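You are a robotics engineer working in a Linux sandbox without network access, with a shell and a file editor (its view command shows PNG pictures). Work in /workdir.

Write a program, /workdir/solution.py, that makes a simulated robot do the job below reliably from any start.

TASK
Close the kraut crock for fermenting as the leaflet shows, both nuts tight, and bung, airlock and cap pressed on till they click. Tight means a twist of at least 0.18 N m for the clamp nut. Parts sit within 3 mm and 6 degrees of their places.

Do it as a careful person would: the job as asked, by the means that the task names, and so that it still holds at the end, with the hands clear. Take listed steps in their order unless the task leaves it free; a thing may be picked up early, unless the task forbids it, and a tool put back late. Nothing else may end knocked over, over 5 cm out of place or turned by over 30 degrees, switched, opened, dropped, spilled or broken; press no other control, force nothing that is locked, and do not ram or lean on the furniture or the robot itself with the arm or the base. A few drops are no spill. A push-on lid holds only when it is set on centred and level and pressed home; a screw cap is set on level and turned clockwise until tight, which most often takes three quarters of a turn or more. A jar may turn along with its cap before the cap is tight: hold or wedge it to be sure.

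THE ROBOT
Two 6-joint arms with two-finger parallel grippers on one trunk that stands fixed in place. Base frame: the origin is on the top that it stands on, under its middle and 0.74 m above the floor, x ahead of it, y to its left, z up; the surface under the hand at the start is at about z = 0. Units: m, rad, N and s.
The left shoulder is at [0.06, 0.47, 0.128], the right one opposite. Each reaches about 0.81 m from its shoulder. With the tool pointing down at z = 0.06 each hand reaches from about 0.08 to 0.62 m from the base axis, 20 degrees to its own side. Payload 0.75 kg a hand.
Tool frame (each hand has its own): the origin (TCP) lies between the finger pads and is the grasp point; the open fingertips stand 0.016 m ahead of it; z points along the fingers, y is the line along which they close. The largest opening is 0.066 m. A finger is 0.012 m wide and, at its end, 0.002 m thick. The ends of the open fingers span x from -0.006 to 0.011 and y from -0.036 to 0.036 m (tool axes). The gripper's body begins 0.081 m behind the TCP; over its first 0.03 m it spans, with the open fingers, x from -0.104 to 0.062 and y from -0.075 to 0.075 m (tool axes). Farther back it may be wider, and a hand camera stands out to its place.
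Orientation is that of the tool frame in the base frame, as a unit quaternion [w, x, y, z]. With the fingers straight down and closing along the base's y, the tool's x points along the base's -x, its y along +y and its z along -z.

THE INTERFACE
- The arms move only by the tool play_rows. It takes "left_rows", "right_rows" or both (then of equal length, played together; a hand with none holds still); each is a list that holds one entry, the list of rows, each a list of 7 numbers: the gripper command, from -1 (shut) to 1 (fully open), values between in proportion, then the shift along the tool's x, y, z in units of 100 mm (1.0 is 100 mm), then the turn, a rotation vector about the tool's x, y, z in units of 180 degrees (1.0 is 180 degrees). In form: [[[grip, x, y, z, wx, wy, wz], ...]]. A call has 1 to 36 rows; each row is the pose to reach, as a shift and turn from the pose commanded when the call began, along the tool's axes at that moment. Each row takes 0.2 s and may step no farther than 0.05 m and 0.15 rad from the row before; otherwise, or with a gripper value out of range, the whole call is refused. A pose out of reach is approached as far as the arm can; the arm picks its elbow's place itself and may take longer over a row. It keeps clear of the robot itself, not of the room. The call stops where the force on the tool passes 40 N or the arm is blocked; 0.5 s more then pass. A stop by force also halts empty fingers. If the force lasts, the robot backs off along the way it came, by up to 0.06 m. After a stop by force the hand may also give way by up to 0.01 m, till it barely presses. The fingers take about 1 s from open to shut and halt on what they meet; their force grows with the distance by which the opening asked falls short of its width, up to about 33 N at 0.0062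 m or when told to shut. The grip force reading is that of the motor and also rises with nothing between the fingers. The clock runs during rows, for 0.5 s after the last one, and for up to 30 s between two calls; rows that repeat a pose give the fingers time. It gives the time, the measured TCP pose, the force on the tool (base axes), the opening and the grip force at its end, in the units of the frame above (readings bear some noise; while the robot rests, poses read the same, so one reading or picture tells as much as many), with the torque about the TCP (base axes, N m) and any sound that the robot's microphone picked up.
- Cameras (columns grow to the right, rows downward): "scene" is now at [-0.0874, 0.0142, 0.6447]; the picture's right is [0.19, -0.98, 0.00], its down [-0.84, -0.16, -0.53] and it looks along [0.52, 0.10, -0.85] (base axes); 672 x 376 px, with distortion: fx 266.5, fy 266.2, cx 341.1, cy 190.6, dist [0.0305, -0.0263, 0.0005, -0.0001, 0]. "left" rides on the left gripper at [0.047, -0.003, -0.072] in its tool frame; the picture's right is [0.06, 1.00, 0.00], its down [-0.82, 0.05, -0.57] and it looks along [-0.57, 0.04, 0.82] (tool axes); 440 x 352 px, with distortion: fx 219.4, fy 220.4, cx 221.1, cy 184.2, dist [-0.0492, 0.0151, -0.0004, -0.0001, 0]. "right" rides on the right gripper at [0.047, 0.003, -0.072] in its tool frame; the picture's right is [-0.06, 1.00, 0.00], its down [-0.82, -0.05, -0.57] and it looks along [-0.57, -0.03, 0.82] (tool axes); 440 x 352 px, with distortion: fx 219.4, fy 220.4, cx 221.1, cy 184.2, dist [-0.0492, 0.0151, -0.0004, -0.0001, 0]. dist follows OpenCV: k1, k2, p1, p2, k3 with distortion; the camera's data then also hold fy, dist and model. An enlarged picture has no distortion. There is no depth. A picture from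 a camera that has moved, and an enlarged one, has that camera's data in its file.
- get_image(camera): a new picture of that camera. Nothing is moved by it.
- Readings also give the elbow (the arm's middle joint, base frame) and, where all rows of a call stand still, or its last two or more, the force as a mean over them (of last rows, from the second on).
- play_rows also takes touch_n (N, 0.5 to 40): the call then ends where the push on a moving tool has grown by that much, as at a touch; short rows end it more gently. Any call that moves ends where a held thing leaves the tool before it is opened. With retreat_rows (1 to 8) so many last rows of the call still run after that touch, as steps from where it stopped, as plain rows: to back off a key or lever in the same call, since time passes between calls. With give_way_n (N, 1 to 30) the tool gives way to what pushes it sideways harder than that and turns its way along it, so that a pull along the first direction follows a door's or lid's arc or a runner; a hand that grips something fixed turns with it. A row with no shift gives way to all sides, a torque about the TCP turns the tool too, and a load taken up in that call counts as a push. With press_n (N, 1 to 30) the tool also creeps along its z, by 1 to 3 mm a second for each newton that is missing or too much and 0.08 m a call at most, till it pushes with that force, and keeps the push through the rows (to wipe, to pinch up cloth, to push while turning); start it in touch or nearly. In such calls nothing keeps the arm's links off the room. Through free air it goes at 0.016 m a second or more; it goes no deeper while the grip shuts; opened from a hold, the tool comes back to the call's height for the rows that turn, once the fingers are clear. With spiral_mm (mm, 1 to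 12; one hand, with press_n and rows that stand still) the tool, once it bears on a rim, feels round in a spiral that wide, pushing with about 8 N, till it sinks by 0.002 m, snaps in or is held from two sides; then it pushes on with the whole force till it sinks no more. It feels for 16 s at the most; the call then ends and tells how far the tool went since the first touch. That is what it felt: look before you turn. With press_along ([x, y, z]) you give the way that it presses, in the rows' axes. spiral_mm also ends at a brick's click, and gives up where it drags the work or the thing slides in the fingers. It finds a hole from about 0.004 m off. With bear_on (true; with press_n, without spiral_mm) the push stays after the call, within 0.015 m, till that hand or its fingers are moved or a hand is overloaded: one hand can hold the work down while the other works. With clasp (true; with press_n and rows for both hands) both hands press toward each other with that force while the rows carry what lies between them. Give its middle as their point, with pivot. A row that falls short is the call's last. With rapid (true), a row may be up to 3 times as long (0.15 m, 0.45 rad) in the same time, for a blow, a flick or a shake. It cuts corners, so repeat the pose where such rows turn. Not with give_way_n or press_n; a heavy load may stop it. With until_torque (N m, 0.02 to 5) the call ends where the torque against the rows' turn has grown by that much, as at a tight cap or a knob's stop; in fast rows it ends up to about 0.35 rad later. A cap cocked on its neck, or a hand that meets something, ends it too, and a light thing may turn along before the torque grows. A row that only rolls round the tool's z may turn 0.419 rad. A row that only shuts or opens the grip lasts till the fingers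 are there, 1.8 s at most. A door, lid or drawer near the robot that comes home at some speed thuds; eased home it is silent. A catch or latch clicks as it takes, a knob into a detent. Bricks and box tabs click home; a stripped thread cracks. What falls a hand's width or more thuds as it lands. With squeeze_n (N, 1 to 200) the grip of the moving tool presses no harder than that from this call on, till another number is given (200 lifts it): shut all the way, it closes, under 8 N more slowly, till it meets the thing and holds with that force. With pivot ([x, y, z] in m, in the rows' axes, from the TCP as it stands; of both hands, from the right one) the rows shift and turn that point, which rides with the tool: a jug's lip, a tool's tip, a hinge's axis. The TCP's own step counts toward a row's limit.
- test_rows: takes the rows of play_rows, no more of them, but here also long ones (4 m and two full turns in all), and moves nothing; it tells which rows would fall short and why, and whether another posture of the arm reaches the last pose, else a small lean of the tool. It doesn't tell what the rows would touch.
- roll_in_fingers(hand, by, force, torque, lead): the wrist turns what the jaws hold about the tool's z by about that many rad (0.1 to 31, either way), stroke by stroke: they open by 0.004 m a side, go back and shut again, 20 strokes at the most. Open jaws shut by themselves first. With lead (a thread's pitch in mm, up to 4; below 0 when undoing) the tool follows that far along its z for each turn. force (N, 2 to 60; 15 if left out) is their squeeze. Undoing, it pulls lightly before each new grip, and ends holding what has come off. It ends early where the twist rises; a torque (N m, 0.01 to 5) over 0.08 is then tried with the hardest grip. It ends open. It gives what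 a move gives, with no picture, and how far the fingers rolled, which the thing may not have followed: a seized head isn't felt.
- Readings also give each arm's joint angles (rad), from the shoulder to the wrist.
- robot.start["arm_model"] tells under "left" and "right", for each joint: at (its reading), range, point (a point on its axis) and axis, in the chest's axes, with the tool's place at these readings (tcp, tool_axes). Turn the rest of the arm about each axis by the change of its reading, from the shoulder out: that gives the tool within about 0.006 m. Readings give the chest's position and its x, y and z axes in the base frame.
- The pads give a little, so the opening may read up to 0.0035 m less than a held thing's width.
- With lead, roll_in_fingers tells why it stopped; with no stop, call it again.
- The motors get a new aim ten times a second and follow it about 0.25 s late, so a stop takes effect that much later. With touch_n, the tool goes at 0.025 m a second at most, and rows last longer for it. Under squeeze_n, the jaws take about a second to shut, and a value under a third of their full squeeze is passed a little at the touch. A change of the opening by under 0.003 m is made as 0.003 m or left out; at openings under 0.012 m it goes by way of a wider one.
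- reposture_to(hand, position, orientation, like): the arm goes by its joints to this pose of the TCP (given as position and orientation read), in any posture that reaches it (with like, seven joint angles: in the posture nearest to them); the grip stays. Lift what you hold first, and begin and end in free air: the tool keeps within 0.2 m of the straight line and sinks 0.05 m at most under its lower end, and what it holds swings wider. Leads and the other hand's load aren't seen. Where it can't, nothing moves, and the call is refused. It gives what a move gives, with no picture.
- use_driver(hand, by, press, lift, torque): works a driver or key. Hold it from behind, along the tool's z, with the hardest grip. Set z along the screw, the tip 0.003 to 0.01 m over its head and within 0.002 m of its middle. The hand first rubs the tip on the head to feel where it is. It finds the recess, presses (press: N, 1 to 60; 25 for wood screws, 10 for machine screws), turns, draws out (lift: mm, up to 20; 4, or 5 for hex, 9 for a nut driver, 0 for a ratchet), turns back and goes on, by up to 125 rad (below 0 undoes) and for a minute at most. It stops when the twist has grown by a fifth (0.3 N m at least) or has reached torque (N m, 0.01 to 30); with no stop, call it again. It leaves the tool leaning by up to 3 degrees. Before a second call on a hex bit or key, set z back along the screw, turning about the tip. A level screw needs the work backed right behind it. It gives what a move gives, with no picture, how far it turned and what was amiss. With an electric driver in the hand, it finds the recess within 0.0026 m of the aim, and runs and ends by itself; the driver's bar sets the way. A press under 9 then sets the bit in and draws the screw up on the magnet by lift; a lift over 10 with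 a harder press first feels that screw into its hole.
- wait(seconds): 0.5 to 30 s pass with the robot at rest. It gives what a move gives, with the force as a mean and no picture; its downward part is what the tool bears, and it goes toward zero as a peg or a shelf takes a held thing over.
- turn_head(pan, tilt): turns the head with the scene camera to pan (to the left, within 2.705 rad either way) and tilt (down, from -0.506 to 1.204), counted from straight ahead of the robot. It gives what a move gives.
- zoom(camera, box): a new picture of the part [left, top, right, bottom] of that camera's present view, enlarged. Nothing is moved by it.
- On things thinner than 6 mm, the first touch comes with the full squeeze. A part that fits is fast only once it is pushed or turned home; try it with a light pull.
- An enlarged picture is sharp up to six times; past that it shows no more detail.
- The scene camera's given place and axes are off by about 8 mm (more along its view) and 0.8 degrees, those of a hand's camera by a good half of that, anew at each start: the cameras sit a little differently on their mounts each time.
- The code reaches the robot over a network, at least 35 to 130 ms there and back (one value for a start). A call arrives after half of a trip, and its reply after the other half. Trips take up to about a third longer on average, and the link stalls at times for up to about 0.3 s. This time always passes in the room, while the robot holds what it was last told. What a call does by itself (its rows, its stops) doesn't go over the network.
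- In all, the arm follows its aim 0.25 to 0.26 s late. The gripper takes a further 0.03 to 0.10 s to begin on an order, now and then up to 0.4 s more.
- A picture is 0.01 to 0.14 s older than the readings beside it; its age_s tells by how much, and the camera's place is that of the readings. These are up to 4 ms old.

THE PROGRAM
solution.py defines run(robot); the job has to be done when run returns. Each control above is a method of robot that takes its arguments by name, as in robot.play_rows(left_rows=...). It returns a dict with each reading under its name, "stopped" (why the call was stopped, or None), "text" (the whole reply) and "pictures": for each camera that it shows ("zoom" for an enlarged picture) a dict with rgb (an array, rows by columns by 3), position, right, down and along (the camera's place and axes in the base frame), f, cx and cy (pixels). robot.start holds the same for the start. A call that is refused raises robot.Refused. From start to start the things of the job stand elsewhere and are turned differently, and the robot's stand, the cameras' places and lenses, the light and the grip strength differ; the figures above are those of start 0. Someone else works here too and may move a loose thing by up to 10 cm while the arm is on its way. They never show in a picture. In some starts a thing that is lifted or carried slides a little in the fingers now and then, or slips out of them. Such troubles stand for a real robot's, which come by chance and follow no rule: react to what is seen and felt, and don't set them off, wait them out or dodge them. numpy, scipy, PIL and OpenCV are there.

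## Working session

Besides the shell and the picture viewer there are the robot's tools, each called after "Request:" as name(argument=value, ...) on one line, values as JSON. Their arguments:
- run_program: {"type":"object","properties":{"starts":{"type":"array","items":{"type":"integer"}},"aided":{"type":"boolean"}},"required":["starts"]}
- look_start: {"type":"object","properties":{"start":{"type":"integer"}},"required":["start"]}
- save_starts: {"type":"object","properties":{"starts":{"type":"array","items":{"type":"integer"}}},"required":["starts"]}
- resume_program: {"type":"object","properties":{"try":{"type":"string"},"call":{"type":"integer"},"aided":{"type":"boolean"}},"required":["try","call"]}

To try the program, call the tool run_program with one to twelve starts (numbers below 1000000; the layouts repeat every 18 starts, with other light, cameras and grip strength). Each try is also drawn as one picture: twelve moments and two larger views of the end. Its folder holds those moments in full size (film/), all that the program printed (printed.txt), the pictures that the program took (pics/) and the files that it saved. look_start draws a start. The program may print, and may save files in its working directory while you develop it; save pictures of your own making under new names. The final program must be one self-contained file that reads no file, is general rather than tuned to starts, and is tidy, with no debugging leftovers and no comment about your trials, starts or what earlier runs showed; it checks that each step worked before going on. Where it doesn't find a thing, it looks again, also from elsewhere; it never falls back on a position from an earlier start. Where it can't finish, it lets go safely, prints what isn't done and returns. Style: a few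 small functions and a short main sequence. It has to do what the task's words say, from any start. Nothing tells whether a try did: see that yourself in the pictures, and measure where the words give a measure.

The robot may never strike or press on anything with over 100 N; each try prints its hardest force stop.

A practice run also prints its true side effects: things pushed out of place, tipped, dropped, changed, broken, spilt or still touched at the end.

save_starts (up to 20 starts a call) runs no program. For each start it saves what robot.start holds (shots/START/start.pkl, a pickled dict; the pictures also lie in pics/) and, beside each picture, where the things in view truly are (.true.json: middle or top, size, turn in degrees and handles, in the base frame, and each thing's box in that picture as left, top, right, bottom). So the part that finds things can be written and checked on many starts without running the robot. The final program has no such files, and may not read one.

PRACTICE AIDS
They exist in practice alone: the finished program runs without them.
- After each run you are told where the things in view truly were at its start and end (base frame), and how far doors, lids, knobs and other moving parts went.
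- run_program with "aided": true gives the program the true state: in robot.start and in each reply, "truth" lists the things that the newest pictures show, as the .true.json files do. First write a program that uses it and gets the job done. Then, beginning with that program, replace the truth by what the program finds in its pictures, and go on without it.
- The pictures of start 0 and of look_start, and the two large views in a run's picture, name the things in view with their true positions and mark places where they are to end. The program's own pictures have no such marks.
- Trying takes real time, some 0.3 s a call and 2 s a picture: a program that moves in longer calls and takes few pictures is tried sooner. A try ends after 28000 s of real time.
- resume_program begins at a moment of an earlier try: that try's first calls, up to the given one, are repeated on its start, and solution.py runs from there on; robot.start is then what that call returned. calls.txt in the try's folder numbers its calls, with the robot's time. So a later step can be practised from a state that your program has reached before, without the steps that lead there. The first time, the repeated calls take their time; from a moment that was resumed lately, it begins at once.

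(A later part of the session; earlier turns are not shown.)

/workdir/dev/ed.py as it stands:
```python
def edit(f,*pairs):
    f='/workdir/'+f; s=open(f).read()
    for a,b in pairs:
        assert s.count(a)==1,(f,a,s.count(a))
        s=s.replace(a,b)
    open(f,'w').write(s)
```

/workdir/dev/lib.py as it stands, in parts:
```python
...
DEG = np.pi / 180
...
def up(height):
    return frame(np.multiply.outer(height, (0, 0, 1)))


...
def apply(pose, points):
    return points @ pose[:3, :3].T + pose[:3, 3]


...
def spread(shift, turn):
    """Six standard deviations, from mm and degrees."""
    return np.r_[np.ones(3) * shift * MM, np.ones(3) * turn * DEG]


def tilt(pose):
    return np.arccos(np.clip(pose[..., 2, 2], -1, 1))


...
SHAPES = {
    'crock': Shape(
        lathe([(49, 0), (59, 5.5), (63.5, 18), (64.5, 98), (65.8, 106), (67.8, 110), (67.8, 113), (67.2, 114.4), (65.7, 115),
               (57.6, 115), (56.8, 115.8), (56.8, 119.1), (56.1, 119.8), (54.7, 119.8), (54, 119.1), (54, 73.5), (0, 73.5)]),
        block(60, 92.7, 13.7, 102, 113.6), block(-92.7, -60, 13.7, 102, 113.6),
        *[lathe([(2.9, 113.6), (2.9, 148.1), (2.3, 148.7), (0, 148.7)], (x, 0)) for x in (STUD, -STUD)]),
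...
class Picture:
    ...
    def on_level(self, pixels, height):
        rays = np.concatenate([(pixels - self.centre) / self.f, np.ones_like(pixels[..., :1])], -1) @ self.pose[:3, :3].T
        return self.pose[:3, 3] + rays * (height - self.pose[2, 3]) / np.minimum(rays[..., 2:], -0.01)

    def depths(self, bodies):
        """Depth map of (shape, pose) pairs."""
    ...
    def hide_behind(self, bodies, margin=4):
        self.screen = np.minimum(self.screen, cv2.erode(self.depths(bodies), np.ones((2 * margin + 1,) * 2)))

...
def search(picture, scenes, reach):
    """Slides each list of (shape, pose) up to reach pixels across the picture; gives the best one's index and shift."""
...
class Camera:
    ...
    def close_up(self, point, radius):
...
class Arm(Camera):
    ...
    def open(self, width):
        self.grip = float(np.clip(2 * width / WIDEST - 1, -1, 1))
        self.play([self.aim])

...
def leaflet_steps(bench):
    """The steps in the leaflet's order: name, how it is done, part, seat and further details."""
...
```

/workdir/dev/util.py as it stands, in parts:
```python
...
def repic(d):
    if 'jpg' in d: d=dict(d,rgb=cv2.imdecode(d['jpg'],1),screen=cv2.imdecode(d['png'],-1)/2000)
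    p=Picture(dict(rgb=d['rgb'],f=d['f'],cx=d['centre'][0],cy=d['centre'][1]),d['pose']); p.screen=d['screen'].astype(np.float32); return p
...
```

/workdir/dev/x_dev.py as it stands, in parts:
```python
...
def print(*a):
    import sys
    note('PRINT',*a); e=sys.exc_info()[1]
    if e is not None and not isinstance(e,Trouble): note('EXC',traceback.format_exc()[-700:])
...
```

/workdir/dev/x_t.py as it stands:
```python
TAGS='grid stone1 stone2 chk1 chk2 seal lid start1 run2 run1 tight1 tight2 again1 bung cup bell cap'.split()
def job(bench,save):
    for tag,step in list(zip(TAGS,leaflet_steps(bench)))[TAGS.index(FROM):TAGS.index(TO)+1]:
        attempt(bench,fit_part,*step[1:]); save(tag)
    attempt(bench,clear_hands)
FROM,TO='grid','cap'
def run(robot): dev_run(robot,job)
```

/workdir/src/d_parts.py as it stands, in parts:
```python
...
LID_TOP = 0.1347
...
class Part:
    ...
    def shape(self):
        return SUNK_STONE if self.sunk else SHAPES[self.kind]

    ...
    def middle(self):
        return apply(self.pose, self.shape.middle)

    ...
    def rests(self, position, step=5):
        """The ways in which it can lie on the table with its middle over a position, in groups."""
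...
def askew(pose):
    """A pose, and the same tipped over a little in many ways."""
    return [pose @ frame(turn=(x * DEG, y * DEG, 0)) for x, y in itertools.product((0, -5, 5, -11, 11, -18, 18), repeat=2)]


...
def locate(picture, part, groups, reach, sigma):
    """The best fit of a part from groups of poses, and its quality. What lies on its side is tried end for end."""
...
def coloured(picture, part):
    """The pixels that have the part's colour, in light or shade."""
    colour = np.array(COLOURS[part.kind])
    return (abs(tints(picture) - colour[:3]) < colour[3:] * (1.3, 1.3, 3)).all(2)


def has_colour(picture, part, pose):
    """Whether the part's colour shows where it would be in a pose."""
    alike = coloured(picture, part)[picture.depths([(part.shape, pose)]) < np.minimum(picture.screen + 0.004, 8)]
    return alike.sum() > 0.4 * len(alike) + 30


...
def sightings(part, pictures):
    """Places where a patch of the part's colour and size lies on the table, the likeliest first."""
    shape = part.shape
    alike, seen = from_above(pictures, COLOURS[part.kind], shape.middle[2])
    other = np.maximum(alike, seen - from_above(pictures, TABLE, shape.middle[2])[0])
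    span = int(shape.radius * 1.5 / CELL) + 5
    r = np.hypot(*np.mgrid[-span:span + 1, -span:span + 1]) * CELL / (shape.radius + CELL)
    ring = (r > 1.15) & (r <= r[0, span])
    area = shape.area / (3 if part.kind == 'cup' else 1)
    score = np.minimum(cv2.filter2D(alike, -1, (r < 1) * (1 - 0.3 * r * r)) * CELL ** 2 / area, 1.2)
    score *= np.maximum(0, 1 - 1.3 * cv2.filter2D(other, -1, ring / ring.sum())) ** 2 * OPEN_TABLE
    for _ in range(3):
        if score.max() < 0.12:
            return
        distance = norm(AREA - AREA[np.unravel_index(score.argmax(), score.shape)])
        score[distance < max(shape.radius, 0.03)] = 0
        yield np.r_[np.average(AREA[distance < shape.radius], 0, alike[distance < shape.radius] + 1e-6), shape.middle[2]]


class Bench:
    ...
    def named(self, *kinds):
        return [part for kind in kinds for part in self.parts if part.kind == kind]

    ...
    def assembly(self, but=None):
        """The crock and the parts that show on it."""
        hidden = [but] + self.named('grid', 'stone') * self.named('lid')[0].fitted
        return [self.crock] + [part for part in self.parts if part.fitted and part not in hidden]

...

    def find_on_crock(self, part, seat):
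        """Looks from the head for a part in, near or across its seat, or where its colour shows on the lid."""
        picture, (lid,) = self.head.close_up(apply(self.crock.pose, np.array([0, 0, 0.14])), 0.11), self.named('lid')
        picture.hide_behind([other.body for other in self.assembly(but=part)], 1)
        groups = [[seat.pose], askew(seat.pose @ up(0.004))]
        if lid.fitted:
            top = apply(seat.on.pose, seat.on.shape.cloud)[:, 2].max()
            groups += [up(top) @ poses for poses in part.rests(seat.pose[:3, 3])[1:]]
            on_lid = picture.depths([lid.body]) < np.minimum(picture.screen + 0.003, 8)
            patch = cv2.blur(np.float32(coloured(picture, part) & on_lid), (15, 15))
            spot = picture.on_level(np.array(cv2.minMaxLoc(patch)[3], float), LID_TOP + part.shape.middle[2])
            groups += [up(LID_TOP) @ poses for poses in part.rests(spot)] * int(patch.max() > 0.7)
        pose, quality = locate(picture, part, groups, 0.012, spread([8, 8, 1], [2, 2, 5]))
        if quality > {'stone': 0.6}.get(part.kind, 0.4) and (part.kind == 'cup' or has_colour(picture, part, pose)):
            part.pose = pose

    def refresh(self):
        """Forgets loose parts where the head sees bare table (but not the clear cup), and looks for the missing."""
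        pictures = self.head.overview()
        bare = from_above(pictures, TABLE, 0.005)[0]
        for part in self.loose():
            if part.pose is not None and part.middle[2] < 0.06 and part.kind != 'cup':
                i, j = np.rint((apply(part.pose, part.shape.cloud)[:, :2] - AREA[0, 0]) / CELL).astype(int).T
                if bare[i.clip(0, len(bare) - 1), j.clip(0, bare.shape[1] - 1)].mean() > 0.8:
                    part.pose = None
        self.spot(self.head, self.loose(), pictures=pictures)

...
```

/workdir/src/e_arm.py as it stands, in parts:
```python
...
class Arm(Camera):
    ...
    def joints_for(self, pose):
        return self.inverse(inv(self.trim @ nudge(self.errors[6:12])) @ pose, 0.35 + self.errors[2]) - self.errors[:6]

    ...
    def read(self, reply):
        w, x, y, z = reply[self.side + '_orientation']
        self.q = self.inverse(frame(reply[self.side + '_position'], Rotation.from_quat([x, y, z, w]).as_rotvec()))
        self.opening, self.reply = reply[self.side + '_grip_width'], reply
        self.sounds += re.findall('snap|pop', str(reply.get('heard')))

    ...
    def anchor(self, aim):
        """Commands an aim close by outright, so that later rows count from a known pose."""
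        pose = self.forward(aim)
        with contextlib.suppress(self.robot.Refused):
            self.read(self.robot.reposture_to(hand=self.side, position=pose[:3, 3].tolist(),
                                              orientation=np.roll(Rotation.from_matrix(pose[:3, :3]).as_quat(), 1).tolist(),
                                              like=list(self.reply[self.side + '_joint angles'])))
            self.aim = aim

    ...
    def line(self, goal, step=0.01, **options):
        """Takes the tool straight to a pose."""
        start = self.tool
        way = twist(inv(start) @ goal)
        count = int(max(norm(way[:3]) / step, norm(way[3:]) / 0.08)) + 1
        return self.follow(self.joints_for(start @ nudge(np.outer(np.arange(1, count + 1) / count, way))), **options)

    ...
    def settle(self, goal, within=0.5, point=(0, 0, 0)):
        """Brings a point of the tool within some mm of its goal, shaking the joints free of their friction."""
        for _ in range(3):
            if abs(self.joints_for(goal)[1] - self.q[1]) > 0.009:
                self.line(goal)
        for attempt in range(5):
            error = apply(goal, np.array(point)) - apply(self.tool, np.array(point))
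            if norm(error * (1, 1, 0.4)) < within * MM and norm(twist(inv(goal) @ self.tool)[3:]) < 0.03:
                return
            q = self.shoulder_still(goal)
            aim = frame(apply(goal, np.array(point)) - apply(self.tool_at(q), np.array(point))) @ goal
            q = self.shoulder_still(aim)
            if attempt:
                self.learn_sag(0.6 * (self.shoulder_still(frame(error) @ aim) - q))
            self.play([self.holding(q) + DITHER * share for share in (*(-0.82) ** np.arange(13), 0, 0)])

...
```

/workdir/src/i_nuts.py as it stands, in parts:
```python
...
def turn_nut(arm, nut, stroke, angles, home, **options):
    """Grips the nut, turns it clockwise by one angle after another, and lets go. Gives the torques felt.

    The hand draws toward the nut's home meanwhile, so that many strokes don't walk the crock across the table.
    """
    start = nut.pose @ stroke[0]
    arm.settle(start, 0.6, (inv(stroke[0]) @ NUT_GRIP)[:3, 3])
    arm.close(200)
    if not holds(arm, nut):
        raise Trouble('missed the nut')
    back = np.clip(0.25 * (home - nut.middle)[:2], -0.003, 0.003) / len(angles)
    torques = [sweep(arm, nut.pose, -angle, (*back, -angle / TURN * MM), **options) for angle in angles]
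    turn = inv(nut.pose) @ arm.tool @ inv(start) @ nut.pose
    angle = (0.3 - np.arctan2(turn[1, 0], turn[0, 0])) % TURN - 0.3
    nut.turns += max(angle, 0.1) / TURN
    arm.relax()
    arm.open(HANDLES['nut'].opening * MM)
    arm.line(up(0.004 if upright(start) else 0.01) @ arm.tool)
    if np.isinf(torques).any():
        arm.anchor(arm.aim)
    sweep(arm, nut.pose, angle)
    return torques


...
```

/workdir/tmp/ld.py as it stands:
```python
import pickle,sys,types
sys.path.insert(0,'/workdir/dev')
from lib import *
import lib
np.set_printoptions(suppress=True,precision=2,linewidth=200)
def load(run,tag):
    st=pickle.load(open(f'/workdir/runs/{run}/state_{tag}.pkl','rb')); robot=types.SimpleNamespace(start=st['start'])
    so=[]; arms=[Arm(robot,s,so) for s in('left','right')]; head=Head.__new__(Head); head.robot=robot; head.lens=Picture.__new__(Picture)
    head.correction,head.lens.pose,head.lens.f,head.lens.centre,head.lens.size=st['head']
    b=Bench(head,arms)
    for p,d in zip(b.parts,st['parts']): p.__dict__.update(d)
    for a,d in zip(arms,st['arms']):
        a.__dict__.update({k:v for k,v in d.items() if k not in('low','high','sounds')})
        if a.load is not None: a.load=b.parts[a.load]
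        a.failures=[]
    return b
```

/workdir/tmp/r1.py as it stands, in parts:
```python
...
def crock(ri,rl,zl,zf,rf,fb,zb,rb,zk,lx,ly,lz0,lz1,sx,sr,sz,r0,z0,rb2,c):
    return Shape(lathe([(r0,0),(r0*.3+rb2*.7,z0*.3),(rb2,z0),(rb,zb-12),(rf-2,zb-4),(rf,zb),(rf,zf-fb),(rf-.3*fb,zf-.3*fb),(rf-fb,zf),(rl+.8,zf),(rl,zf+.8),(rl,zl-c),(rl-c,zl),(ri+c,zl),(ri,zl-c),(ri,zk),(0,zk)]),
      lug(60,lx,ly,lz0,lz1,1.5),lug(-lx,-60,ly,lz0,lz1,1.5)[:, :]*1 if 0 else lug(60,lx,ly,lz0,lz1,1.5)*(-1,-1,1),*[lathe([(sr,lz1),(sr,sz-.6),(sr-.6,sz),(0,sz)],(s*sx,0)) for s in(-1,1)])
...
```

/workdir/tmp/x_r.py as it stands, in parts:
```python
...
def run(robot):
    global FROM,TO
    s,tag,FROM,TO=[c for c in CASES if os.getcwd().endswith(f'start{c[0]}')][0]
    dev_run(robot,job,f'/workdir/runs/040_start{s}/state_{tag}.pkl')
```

View /workdir/runs/042_start116/film.png

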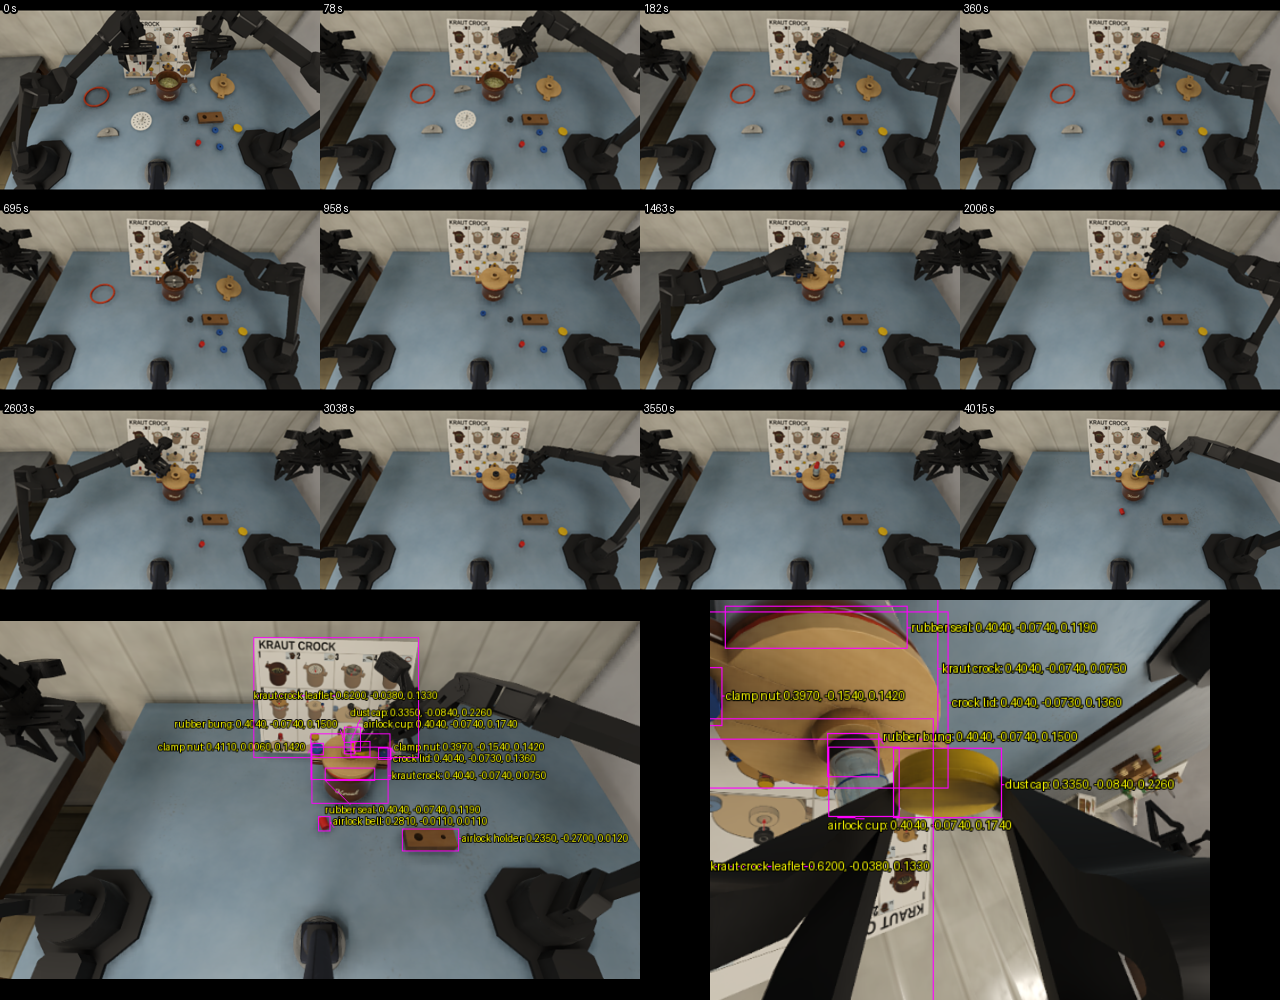

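```bash
cd /workdir; python3 - <<'E'
import pickle,numpy as np,sys
sys.path.insert(0,'tmp')
from ld import *
D=pickle.load(open('runs/042_start116/log.pkl','rb')); M=D['moves']
for m in M:
    if 2284<m['call']<2330:
        r=m['reply']; print(m['call'],m['name'],m.get('rows'),np.array(r['right_position']),np.array(r['right_joint angles']),'aim',m.get('aim'),r['right_grip_width'], [l[:200] for l in r['text'].split('\n') if 'short' in l])
for l in D['log']:
    if l['kinds'][0]=='bell' and l['call']<1999:
        T=l['poses'][0]; print(l['call'],l['tag'],round(l['q'],2),apply(T,SHAPES['bell'].middle)*1e3,'tilt %.0f'%(tilt(T)/DEG))
st=pickle.load(open('runs/040_start116/state_exc.pkl','rb'))['start']['arm_model']['right']; print(st['range'])
E
grep -m2 TEST runs/042_start116/notes.txt
```

```text
2285 play_rows 6 [ 0.24 -0.05  0.07] [ 1.15  0.25  0.    1.84  0.1   0.73 -0.32] aim [ 1.14  0.21  1.83  0.1   0.73 -0.3 ] 0.0386 []
2288 play_rows None [ 0.35 -0.06  0.25] [ 1.03  0.35  0.    1.04 -0.2   1.52  0.58] aim None 0.0386 []
2289 play_rows 28 [ 0.4  -0.08  0.24] [ 0.98  0.44  0.    0.94 -0.33  1.55  1.01] aim [ 0.98  0.41  0.94 -0.34  1.55  1.01] 0.0386 []
2292 play_rows 15 [ 0.4  -0.08  0.24] [ 0.98  0.44  0.    0.96 -0.33  1.53  1.01] aim [ 0.98  0.42  0.96 -0.33  1.52  1.01] 0.0386 []
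2293 play_rows 15 [ 0.4  -0.08  0.24] [ 0.98  0.43  0.    0.98 -0.33  1.51  1.01] aim [ 0.97  0.42  0.98 -0.33  1.51  1.01] 0.0386 []
2294 play_rows 15 [ 0.4  -0.08  0.24] [ 0.98  0.41  0.    1.02 -0.33  1.47  1.02] aim [ 0.97  0.4   1.01 -0.33  1.47  1.02] 0.0386 []
2295 play_rows 15 [ 0.4  -0.08  0.24] [ 0.98  0.4   0.    1.04 -0.33  1.44  1.02] aim [ 0.97  0.39  1.04 -0.33  1.45  1.02] 0.0386 []
2296 play_rows 15 [ 0.4  -0.08  0.24] [ 0.97  0.39  0.    1.06 -0.33  1.42  1.03] aim [ 0.97  0.38  1.06 -0.33  1.43  1.03] 0.0386 []
2299 play_rows 1 [ 0.4  -0.08  0.24] [ 0.97  0.39  0.    1.06 -0.33  1.42  1.03] aim [ 0.97  0.38  1.06 -0.33  1.43  1.03] 0.0386 []
2300 play_rows 7 [ 0.4  -0.08  0.28] [ 0.97  0.41  0.    0.88 -0.33  1.59  0.98] aim [ 0.97  0.4   0.86 -0.32  1.59  0.98] 0.0386 []
2302 play_rows 18 [ 0.29 -0.01  0.07] [ 1.23  0.32  0.    1.89 -0.95  0.43  1.32] aim [ 1.23  0.31  1.9  -0.95  0.42  1.33] 0.0386 []
2304 play_rows 5 [ 0.29 -0.01  0.04] [ 1.23  0.38  0.    1.92 -1.17  0.37  1.57] aim [ 1.23  0.39  1.93 -1.17  0.37  1.56] 0.0386 []
2305 play_rows 2 [ 0.29 -0.01  0.04] [ 1.23  0.39  0.    1.92 -1.21  0.37  1.59] aim [ 1.23  0.4   1.92 -1.19  0.37  1.59] 0.0386 []
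2306 play_rows 2 [ 0.29 -0.01  0.04] [ 1.23  0.39  0.    1.92 -1.2   0.37  1.59] aim [ 1.23  0.41  1.92 -1.18  0.38  1.58] 0.0386 []
2307 play_rows 2 [ 0.29 -0.01  0.04] [ 1.23  0.39  0.    1.92 -1.19  0.37  1.58] aim [ 1.24  0.41  1.93 -1.18  0.38  1.58] 0.0386 []
2308 play_rows 15 [ 0.29 -0.01  0.04] [ 1.21  0.38  0.    1.94 -1.22  0.3   1.6 ] aim [ 1.21  0.38  1.95 -1.21  0.29  1.59] 0.0386 []
2309 play_rows 15 [ 0.29 -0.01  0.04] [ 1.18  0.37  0.    1.97 -1.27  0.21  1.64] aim [ 1.18  0.37  1.97 -1.26  0.22  1.62] 0.0386 []
2310 play_rows 15 [ 0.29 -0.01  0.04] [ 1.14  0.36  0.    1.99 -1.28  0.12  1.62] aim [ 1.14  0.36  2.   -1.28  0.12  1.63] 0.0386 []
2311 play_rows 15 [ 0.29 -0.02  0.03] [ 1.11  0.35  0.    2.01 -1.28  0.04  1.61] aim [ 1.11  0.35  2.02 -1.31  0.04  1.63] 0.0386 []
2312 play_rows None [ 0.29 -0.02  0.03] [ 1.09  0.34  0.    2.03 -1.32 -0.02  1.63] aim None 0.0386 []
2313 reposture_to None [ 0.29 -0.02  0.03] [ 1.09  0.34  0.    2.03 -1.3  -0.02  1.61] aim None 0.0386 []
2314 play_rows 1 [ 0.29 -0.02  0.03] [ 1.09  0.34  0.    2.03 -1.3  -0.01  1.61] aim [ 1.08  0.34  2.03  1.87  0.01 -1.56] 0.0386 []
2315 play_rows None [ 0.28 -0.04  0.05] [ 1.07  0.27  0.    2.02 -2.75 -0.23  3.07] aim None 0.0386 ['right hand out of reach, approached as far as the arm can: row 6 (row 6: joint 6 at its end (1 is at the shoulder); short by 0.017 m and 0.087 rad)']
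2316 reposture_to None [ 0.28 -0.04  0.05] [ 1.06  0.27  0.    2.03 -2.73 -0.22  3.04] aim None 0.0386 []
2317 play_rows 1 [ 0.28 -0.04  0.05] [ 1.06  0.27  0.    2.03 -2.73 -0.21  3.04] aim [ 1.06  0.26  2.03  0.38  0.21 -0.06] 0.0386 []
2318 play_rows 7 [ 0.29 -0.05  0.05] [ 1.03  0.24  0.    2.02 -2.75 -0.26  3.06] aim [1.04 0.14 1.98 0.2  0.35 0.12] 0.0386 ['right hand out of reach, approached as far as the arm can: row 4 (row 4: joint 6 at its end (1 is at the shoulder); short by 0.01 m and 0.017 rad)']
2322 play_rows 1 [ 0.29 -0.05  0.05] [ 1.03  0.24  0.    2.02 -2.75 -0.26  3.06] aim [1.04 0.14 1.98 0.2  0.35 0.12] 0.0386 []
2323 play_rows None [ 0.3  -0.05  0.08] [ 1.    0.18  0.    2.   -2.74 -0.34  3.04] aim None 0.0386 []
2324 reposture_to None [ 0.3  -0.06  0.08] [ 0.99  0.18  0.    2.   -2.73 -0.35  3.03] aim None 0.0386 []
2325 play_rows 1 [ 0.3  -0.06  0.08] [ 0.99  0.18  0.    2.   -2.73 -0.35  3.03] aim [ 0.99  0.15  1.99  0.39  0.35 -0.1 ] 0.0386 []
2326 play_rows 7 [ 0.3  -0.06  0.1 ] [ 0.97  0.15  0.    1.97 -2.76 -0.43  3.07] aim [0.97 0.05 1.9  0.26 0.52 0.05] 0.0386 ['right hand out of reach, approached as far as the arm can: row 4 (row 4: joint 6 at its end (1 is at the shoulder); short by 0.011 m and 0.017 rad)']
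2329 play_rows 1 [ 0.3  -0.06  0.1 ] [ 0.97  0.14  0.    1.97 -2.76 -0.44  3.07] aim [0.97 0.05 1.9  0.26 0.52 0.05] 0.0386 []
1993 m 0.7 [398.24 -60.8  183.2 ] tilt 0
1993 m 0.77 [394.68 -59.76 187.13] tilt 0
1993 m 0.75 [391.58 -61.46 213.22] tilt 90
[[-3.05433, 3.05433], [-1.81514, 1.22173], [0.0, 0.0], [0.03491, 3.10669], [-3.05433, 3.05433], [-1.8326, 2.19911], [-3.05433, 3.05433]]
[2319] TEST right hand would fall short: row 5, 6, 7, 8, 9, 10, 11, 12, 13, 14, 15, 16, 17, 18, 19, 20, 21, 22, 23, 24, 25, 26, 27 (row 5: joint 6 at its end (1 is at the shoulder); short by 0.005 m and 0.035 rad
[2320] TEST right hand would fall short: row 3, 4, 5, 6, 7, 8, 9, 10, 11, 12, 13, 14, 15, 16, 17, 18, 19, 20, 21, 22, 23, 24, 25 (row 3: joint 6 at its end (1 is at the shoulder); short by 0.019 m and 0.017 rad; 
```

```bash
cd /workdir && python3 - <<'E'
import sys
sys.path.insert(0,'dev'); from ed import edit
s=open('src/d_parts.py').read()
a=s.index('    def find_on_crock('); b=s.index('    def refresh(')
s=s[:a]+'''    def find_on_crock(self, part, seat):
        """Looks from the head for a part in or near its seat, across it, or where its colour shows on the lid."""
        picture, (lid,) = self.head.close_up(apply(self.crock.pose, np.array([0, 0, 0.14])), 0.11), self.named('lid')
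        picture.hide_behind([other.body for other in self.assembly(but=part)], 1)
        searches = [([seat.pose], 0), (askew(seat.pose @ up(0.004)), 0)]
        if lid.fitted:
            top = apply(seat.on.pose, seat.on.shape.cloud)[:, 2].max()
            on_lid = picture.depths([lid.body]) < np.minimum(picture.screen + 0.003, 8)
            patch = cv2.blur(np.float32(coloured(picture, part) & on_lid), (15, 15))
            spot = picture.on_level(np.array(cv2.minMaxLoc(patch)[3], float), LID_TOP + part.shape.middle[2])
            searches += [(up(top) @ poses, 0.15 * (part.kind == 'bell')) for poses in part.rests(seat.pose[:3, 3])[1:]]
            searches += [(up(LID_TOP) @ poses, 0) for poses in part.rests(spot)] * int(patch.max() > 0.7)
        best = 0.6 if part.kind == 'stone' else 0.4
        for poses, bonus in searches:
            pose, quality = locate(picture, part, [poses], 0.012, spread([8, 8, 1], [2, 2, 5]))
            if quality * (1 + bonus) > best and (part.kind == 'cup' or has_colour(picture, part, pose)):
                part.pose, best = pose, quality * (1 + bonus)

'''+s[b:]
open('src/d_parts.py','w').write(s)
edit('src/e_arm.py',
("""        for _ in range(3):
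            if abs(self.joints_for(goal)[1] - self.q[1]) > 0.009:
                self.line(goal)
        for attempt in range(5):
""","""        for attempt in range(5):
            for _ in range(1 if attempt else 3):
                if abs(self.joints_for(goal)[1] - self.q[1]) > (0.014 if attempt else 0.009):
                    self.line(goal)
"""),
("like=list(self.reply[self.side + '_joint angles'])))","like=np.insert(aim, 2, 0).tolist()))"))
edit('src/i_nuts.py',("np.clip(0.25 * (home - nut.middle)[:2], -0.003, 0.003)","np.clip(0.35 * (home - nut.middle)[:2], -0.006, 0.006)"))
E
python3 build.py dev/x_dev.py dev/x_t.py; cat > tmp/foc.py <<'E'
import sys; sys.path.insert(0,'tmp')
from ld import *
from util import repic
def test(run,tag,log,call,stepi):
    b=load(run,tag); step=leaflet_steps(b)[stepi]; part,seat=step[2],step[3]
    L=pickle.load(open(f'runs/{log}/log.pkl','rb'))['log']
    e=[l for l in L if l['call']==call][-1]; p=repic(e['pic']); p.screen[:]=9
    b.head.close_up=lambda *a:p; part.pose=None; part.fitted=False
    import lib; old=lib.locate
    def loc(*a):
        r=old(*a); print('   ',round(r[1],2),round(tilt(r[0])/DEG),has_colour(p,part,r[0])); return r
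    lib.locate=loc; b.find_on_crock(part,seat); lib.locate=old
    print(run,part.kind,None if part.pose is None else (part.middle*1e3,tilt(part.pose)/DEG))
test('040_start116','exc','042_start116',1993,-2)
for s in (109,115,122,111,117,110):
    N=open(f'runs/040_start{s}/notes.txt').read(); n=int(re.search(r'\[(\d+)\] == saved bell',N)[1])
    L=pickle.load(open(f'runs/040_start{s}/log.pkl','rb'))['log']
    c=[l['call'] for l in L if l['call']>n and l['kinds'][0]=='crock'][0]
    test(f'040_start{s}','bell',f'040_start{s}',c,-2)
E
python3 tmp/foc.py
```

```text
    0.7 0 True
    0.8 0 True
    0.76 90 True
040_start116 bell (array([391.62, -61.52, 213.23]), np.float64(90.00697694711802))
    0.9 0 True
    0.89 0 True
    0.71 90 False
040_start109 bell (array([458.81,  91.3 , 183.3 ]), np.float64(0.03824857334150918))
    1.0 0 True
    1.0 0 True
    0.43 90 False
040_start115 bell (array([362.09, 168.8 , 183.45]), np.float64(0.053342939891563315))
    0.95 0 True
    1.0 0 True
    0.47 90 False
040_start122 bell (array([373.36, -36.82, 186.97]), np.float64(0.08698111470041647))
    0.95 0 True
    0.98 0 True
    0.4 90 False
040_start111 bell (array([393.39,  59.97, 187.28]), np.float64(0.05834833639576393))
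    0.97 0 True
    1.0 0 True
    0.54 90 False
040_start117 bell (array([369.26,  50.09, 187.02]), np.float64(0.0729386176306163))
    1.0 0 True
    1.0 0 True
    0.47 90 False
040_start110 bell (array([355.68,  48.26, 186.92]), np.float64(0.08117554263745742))
```

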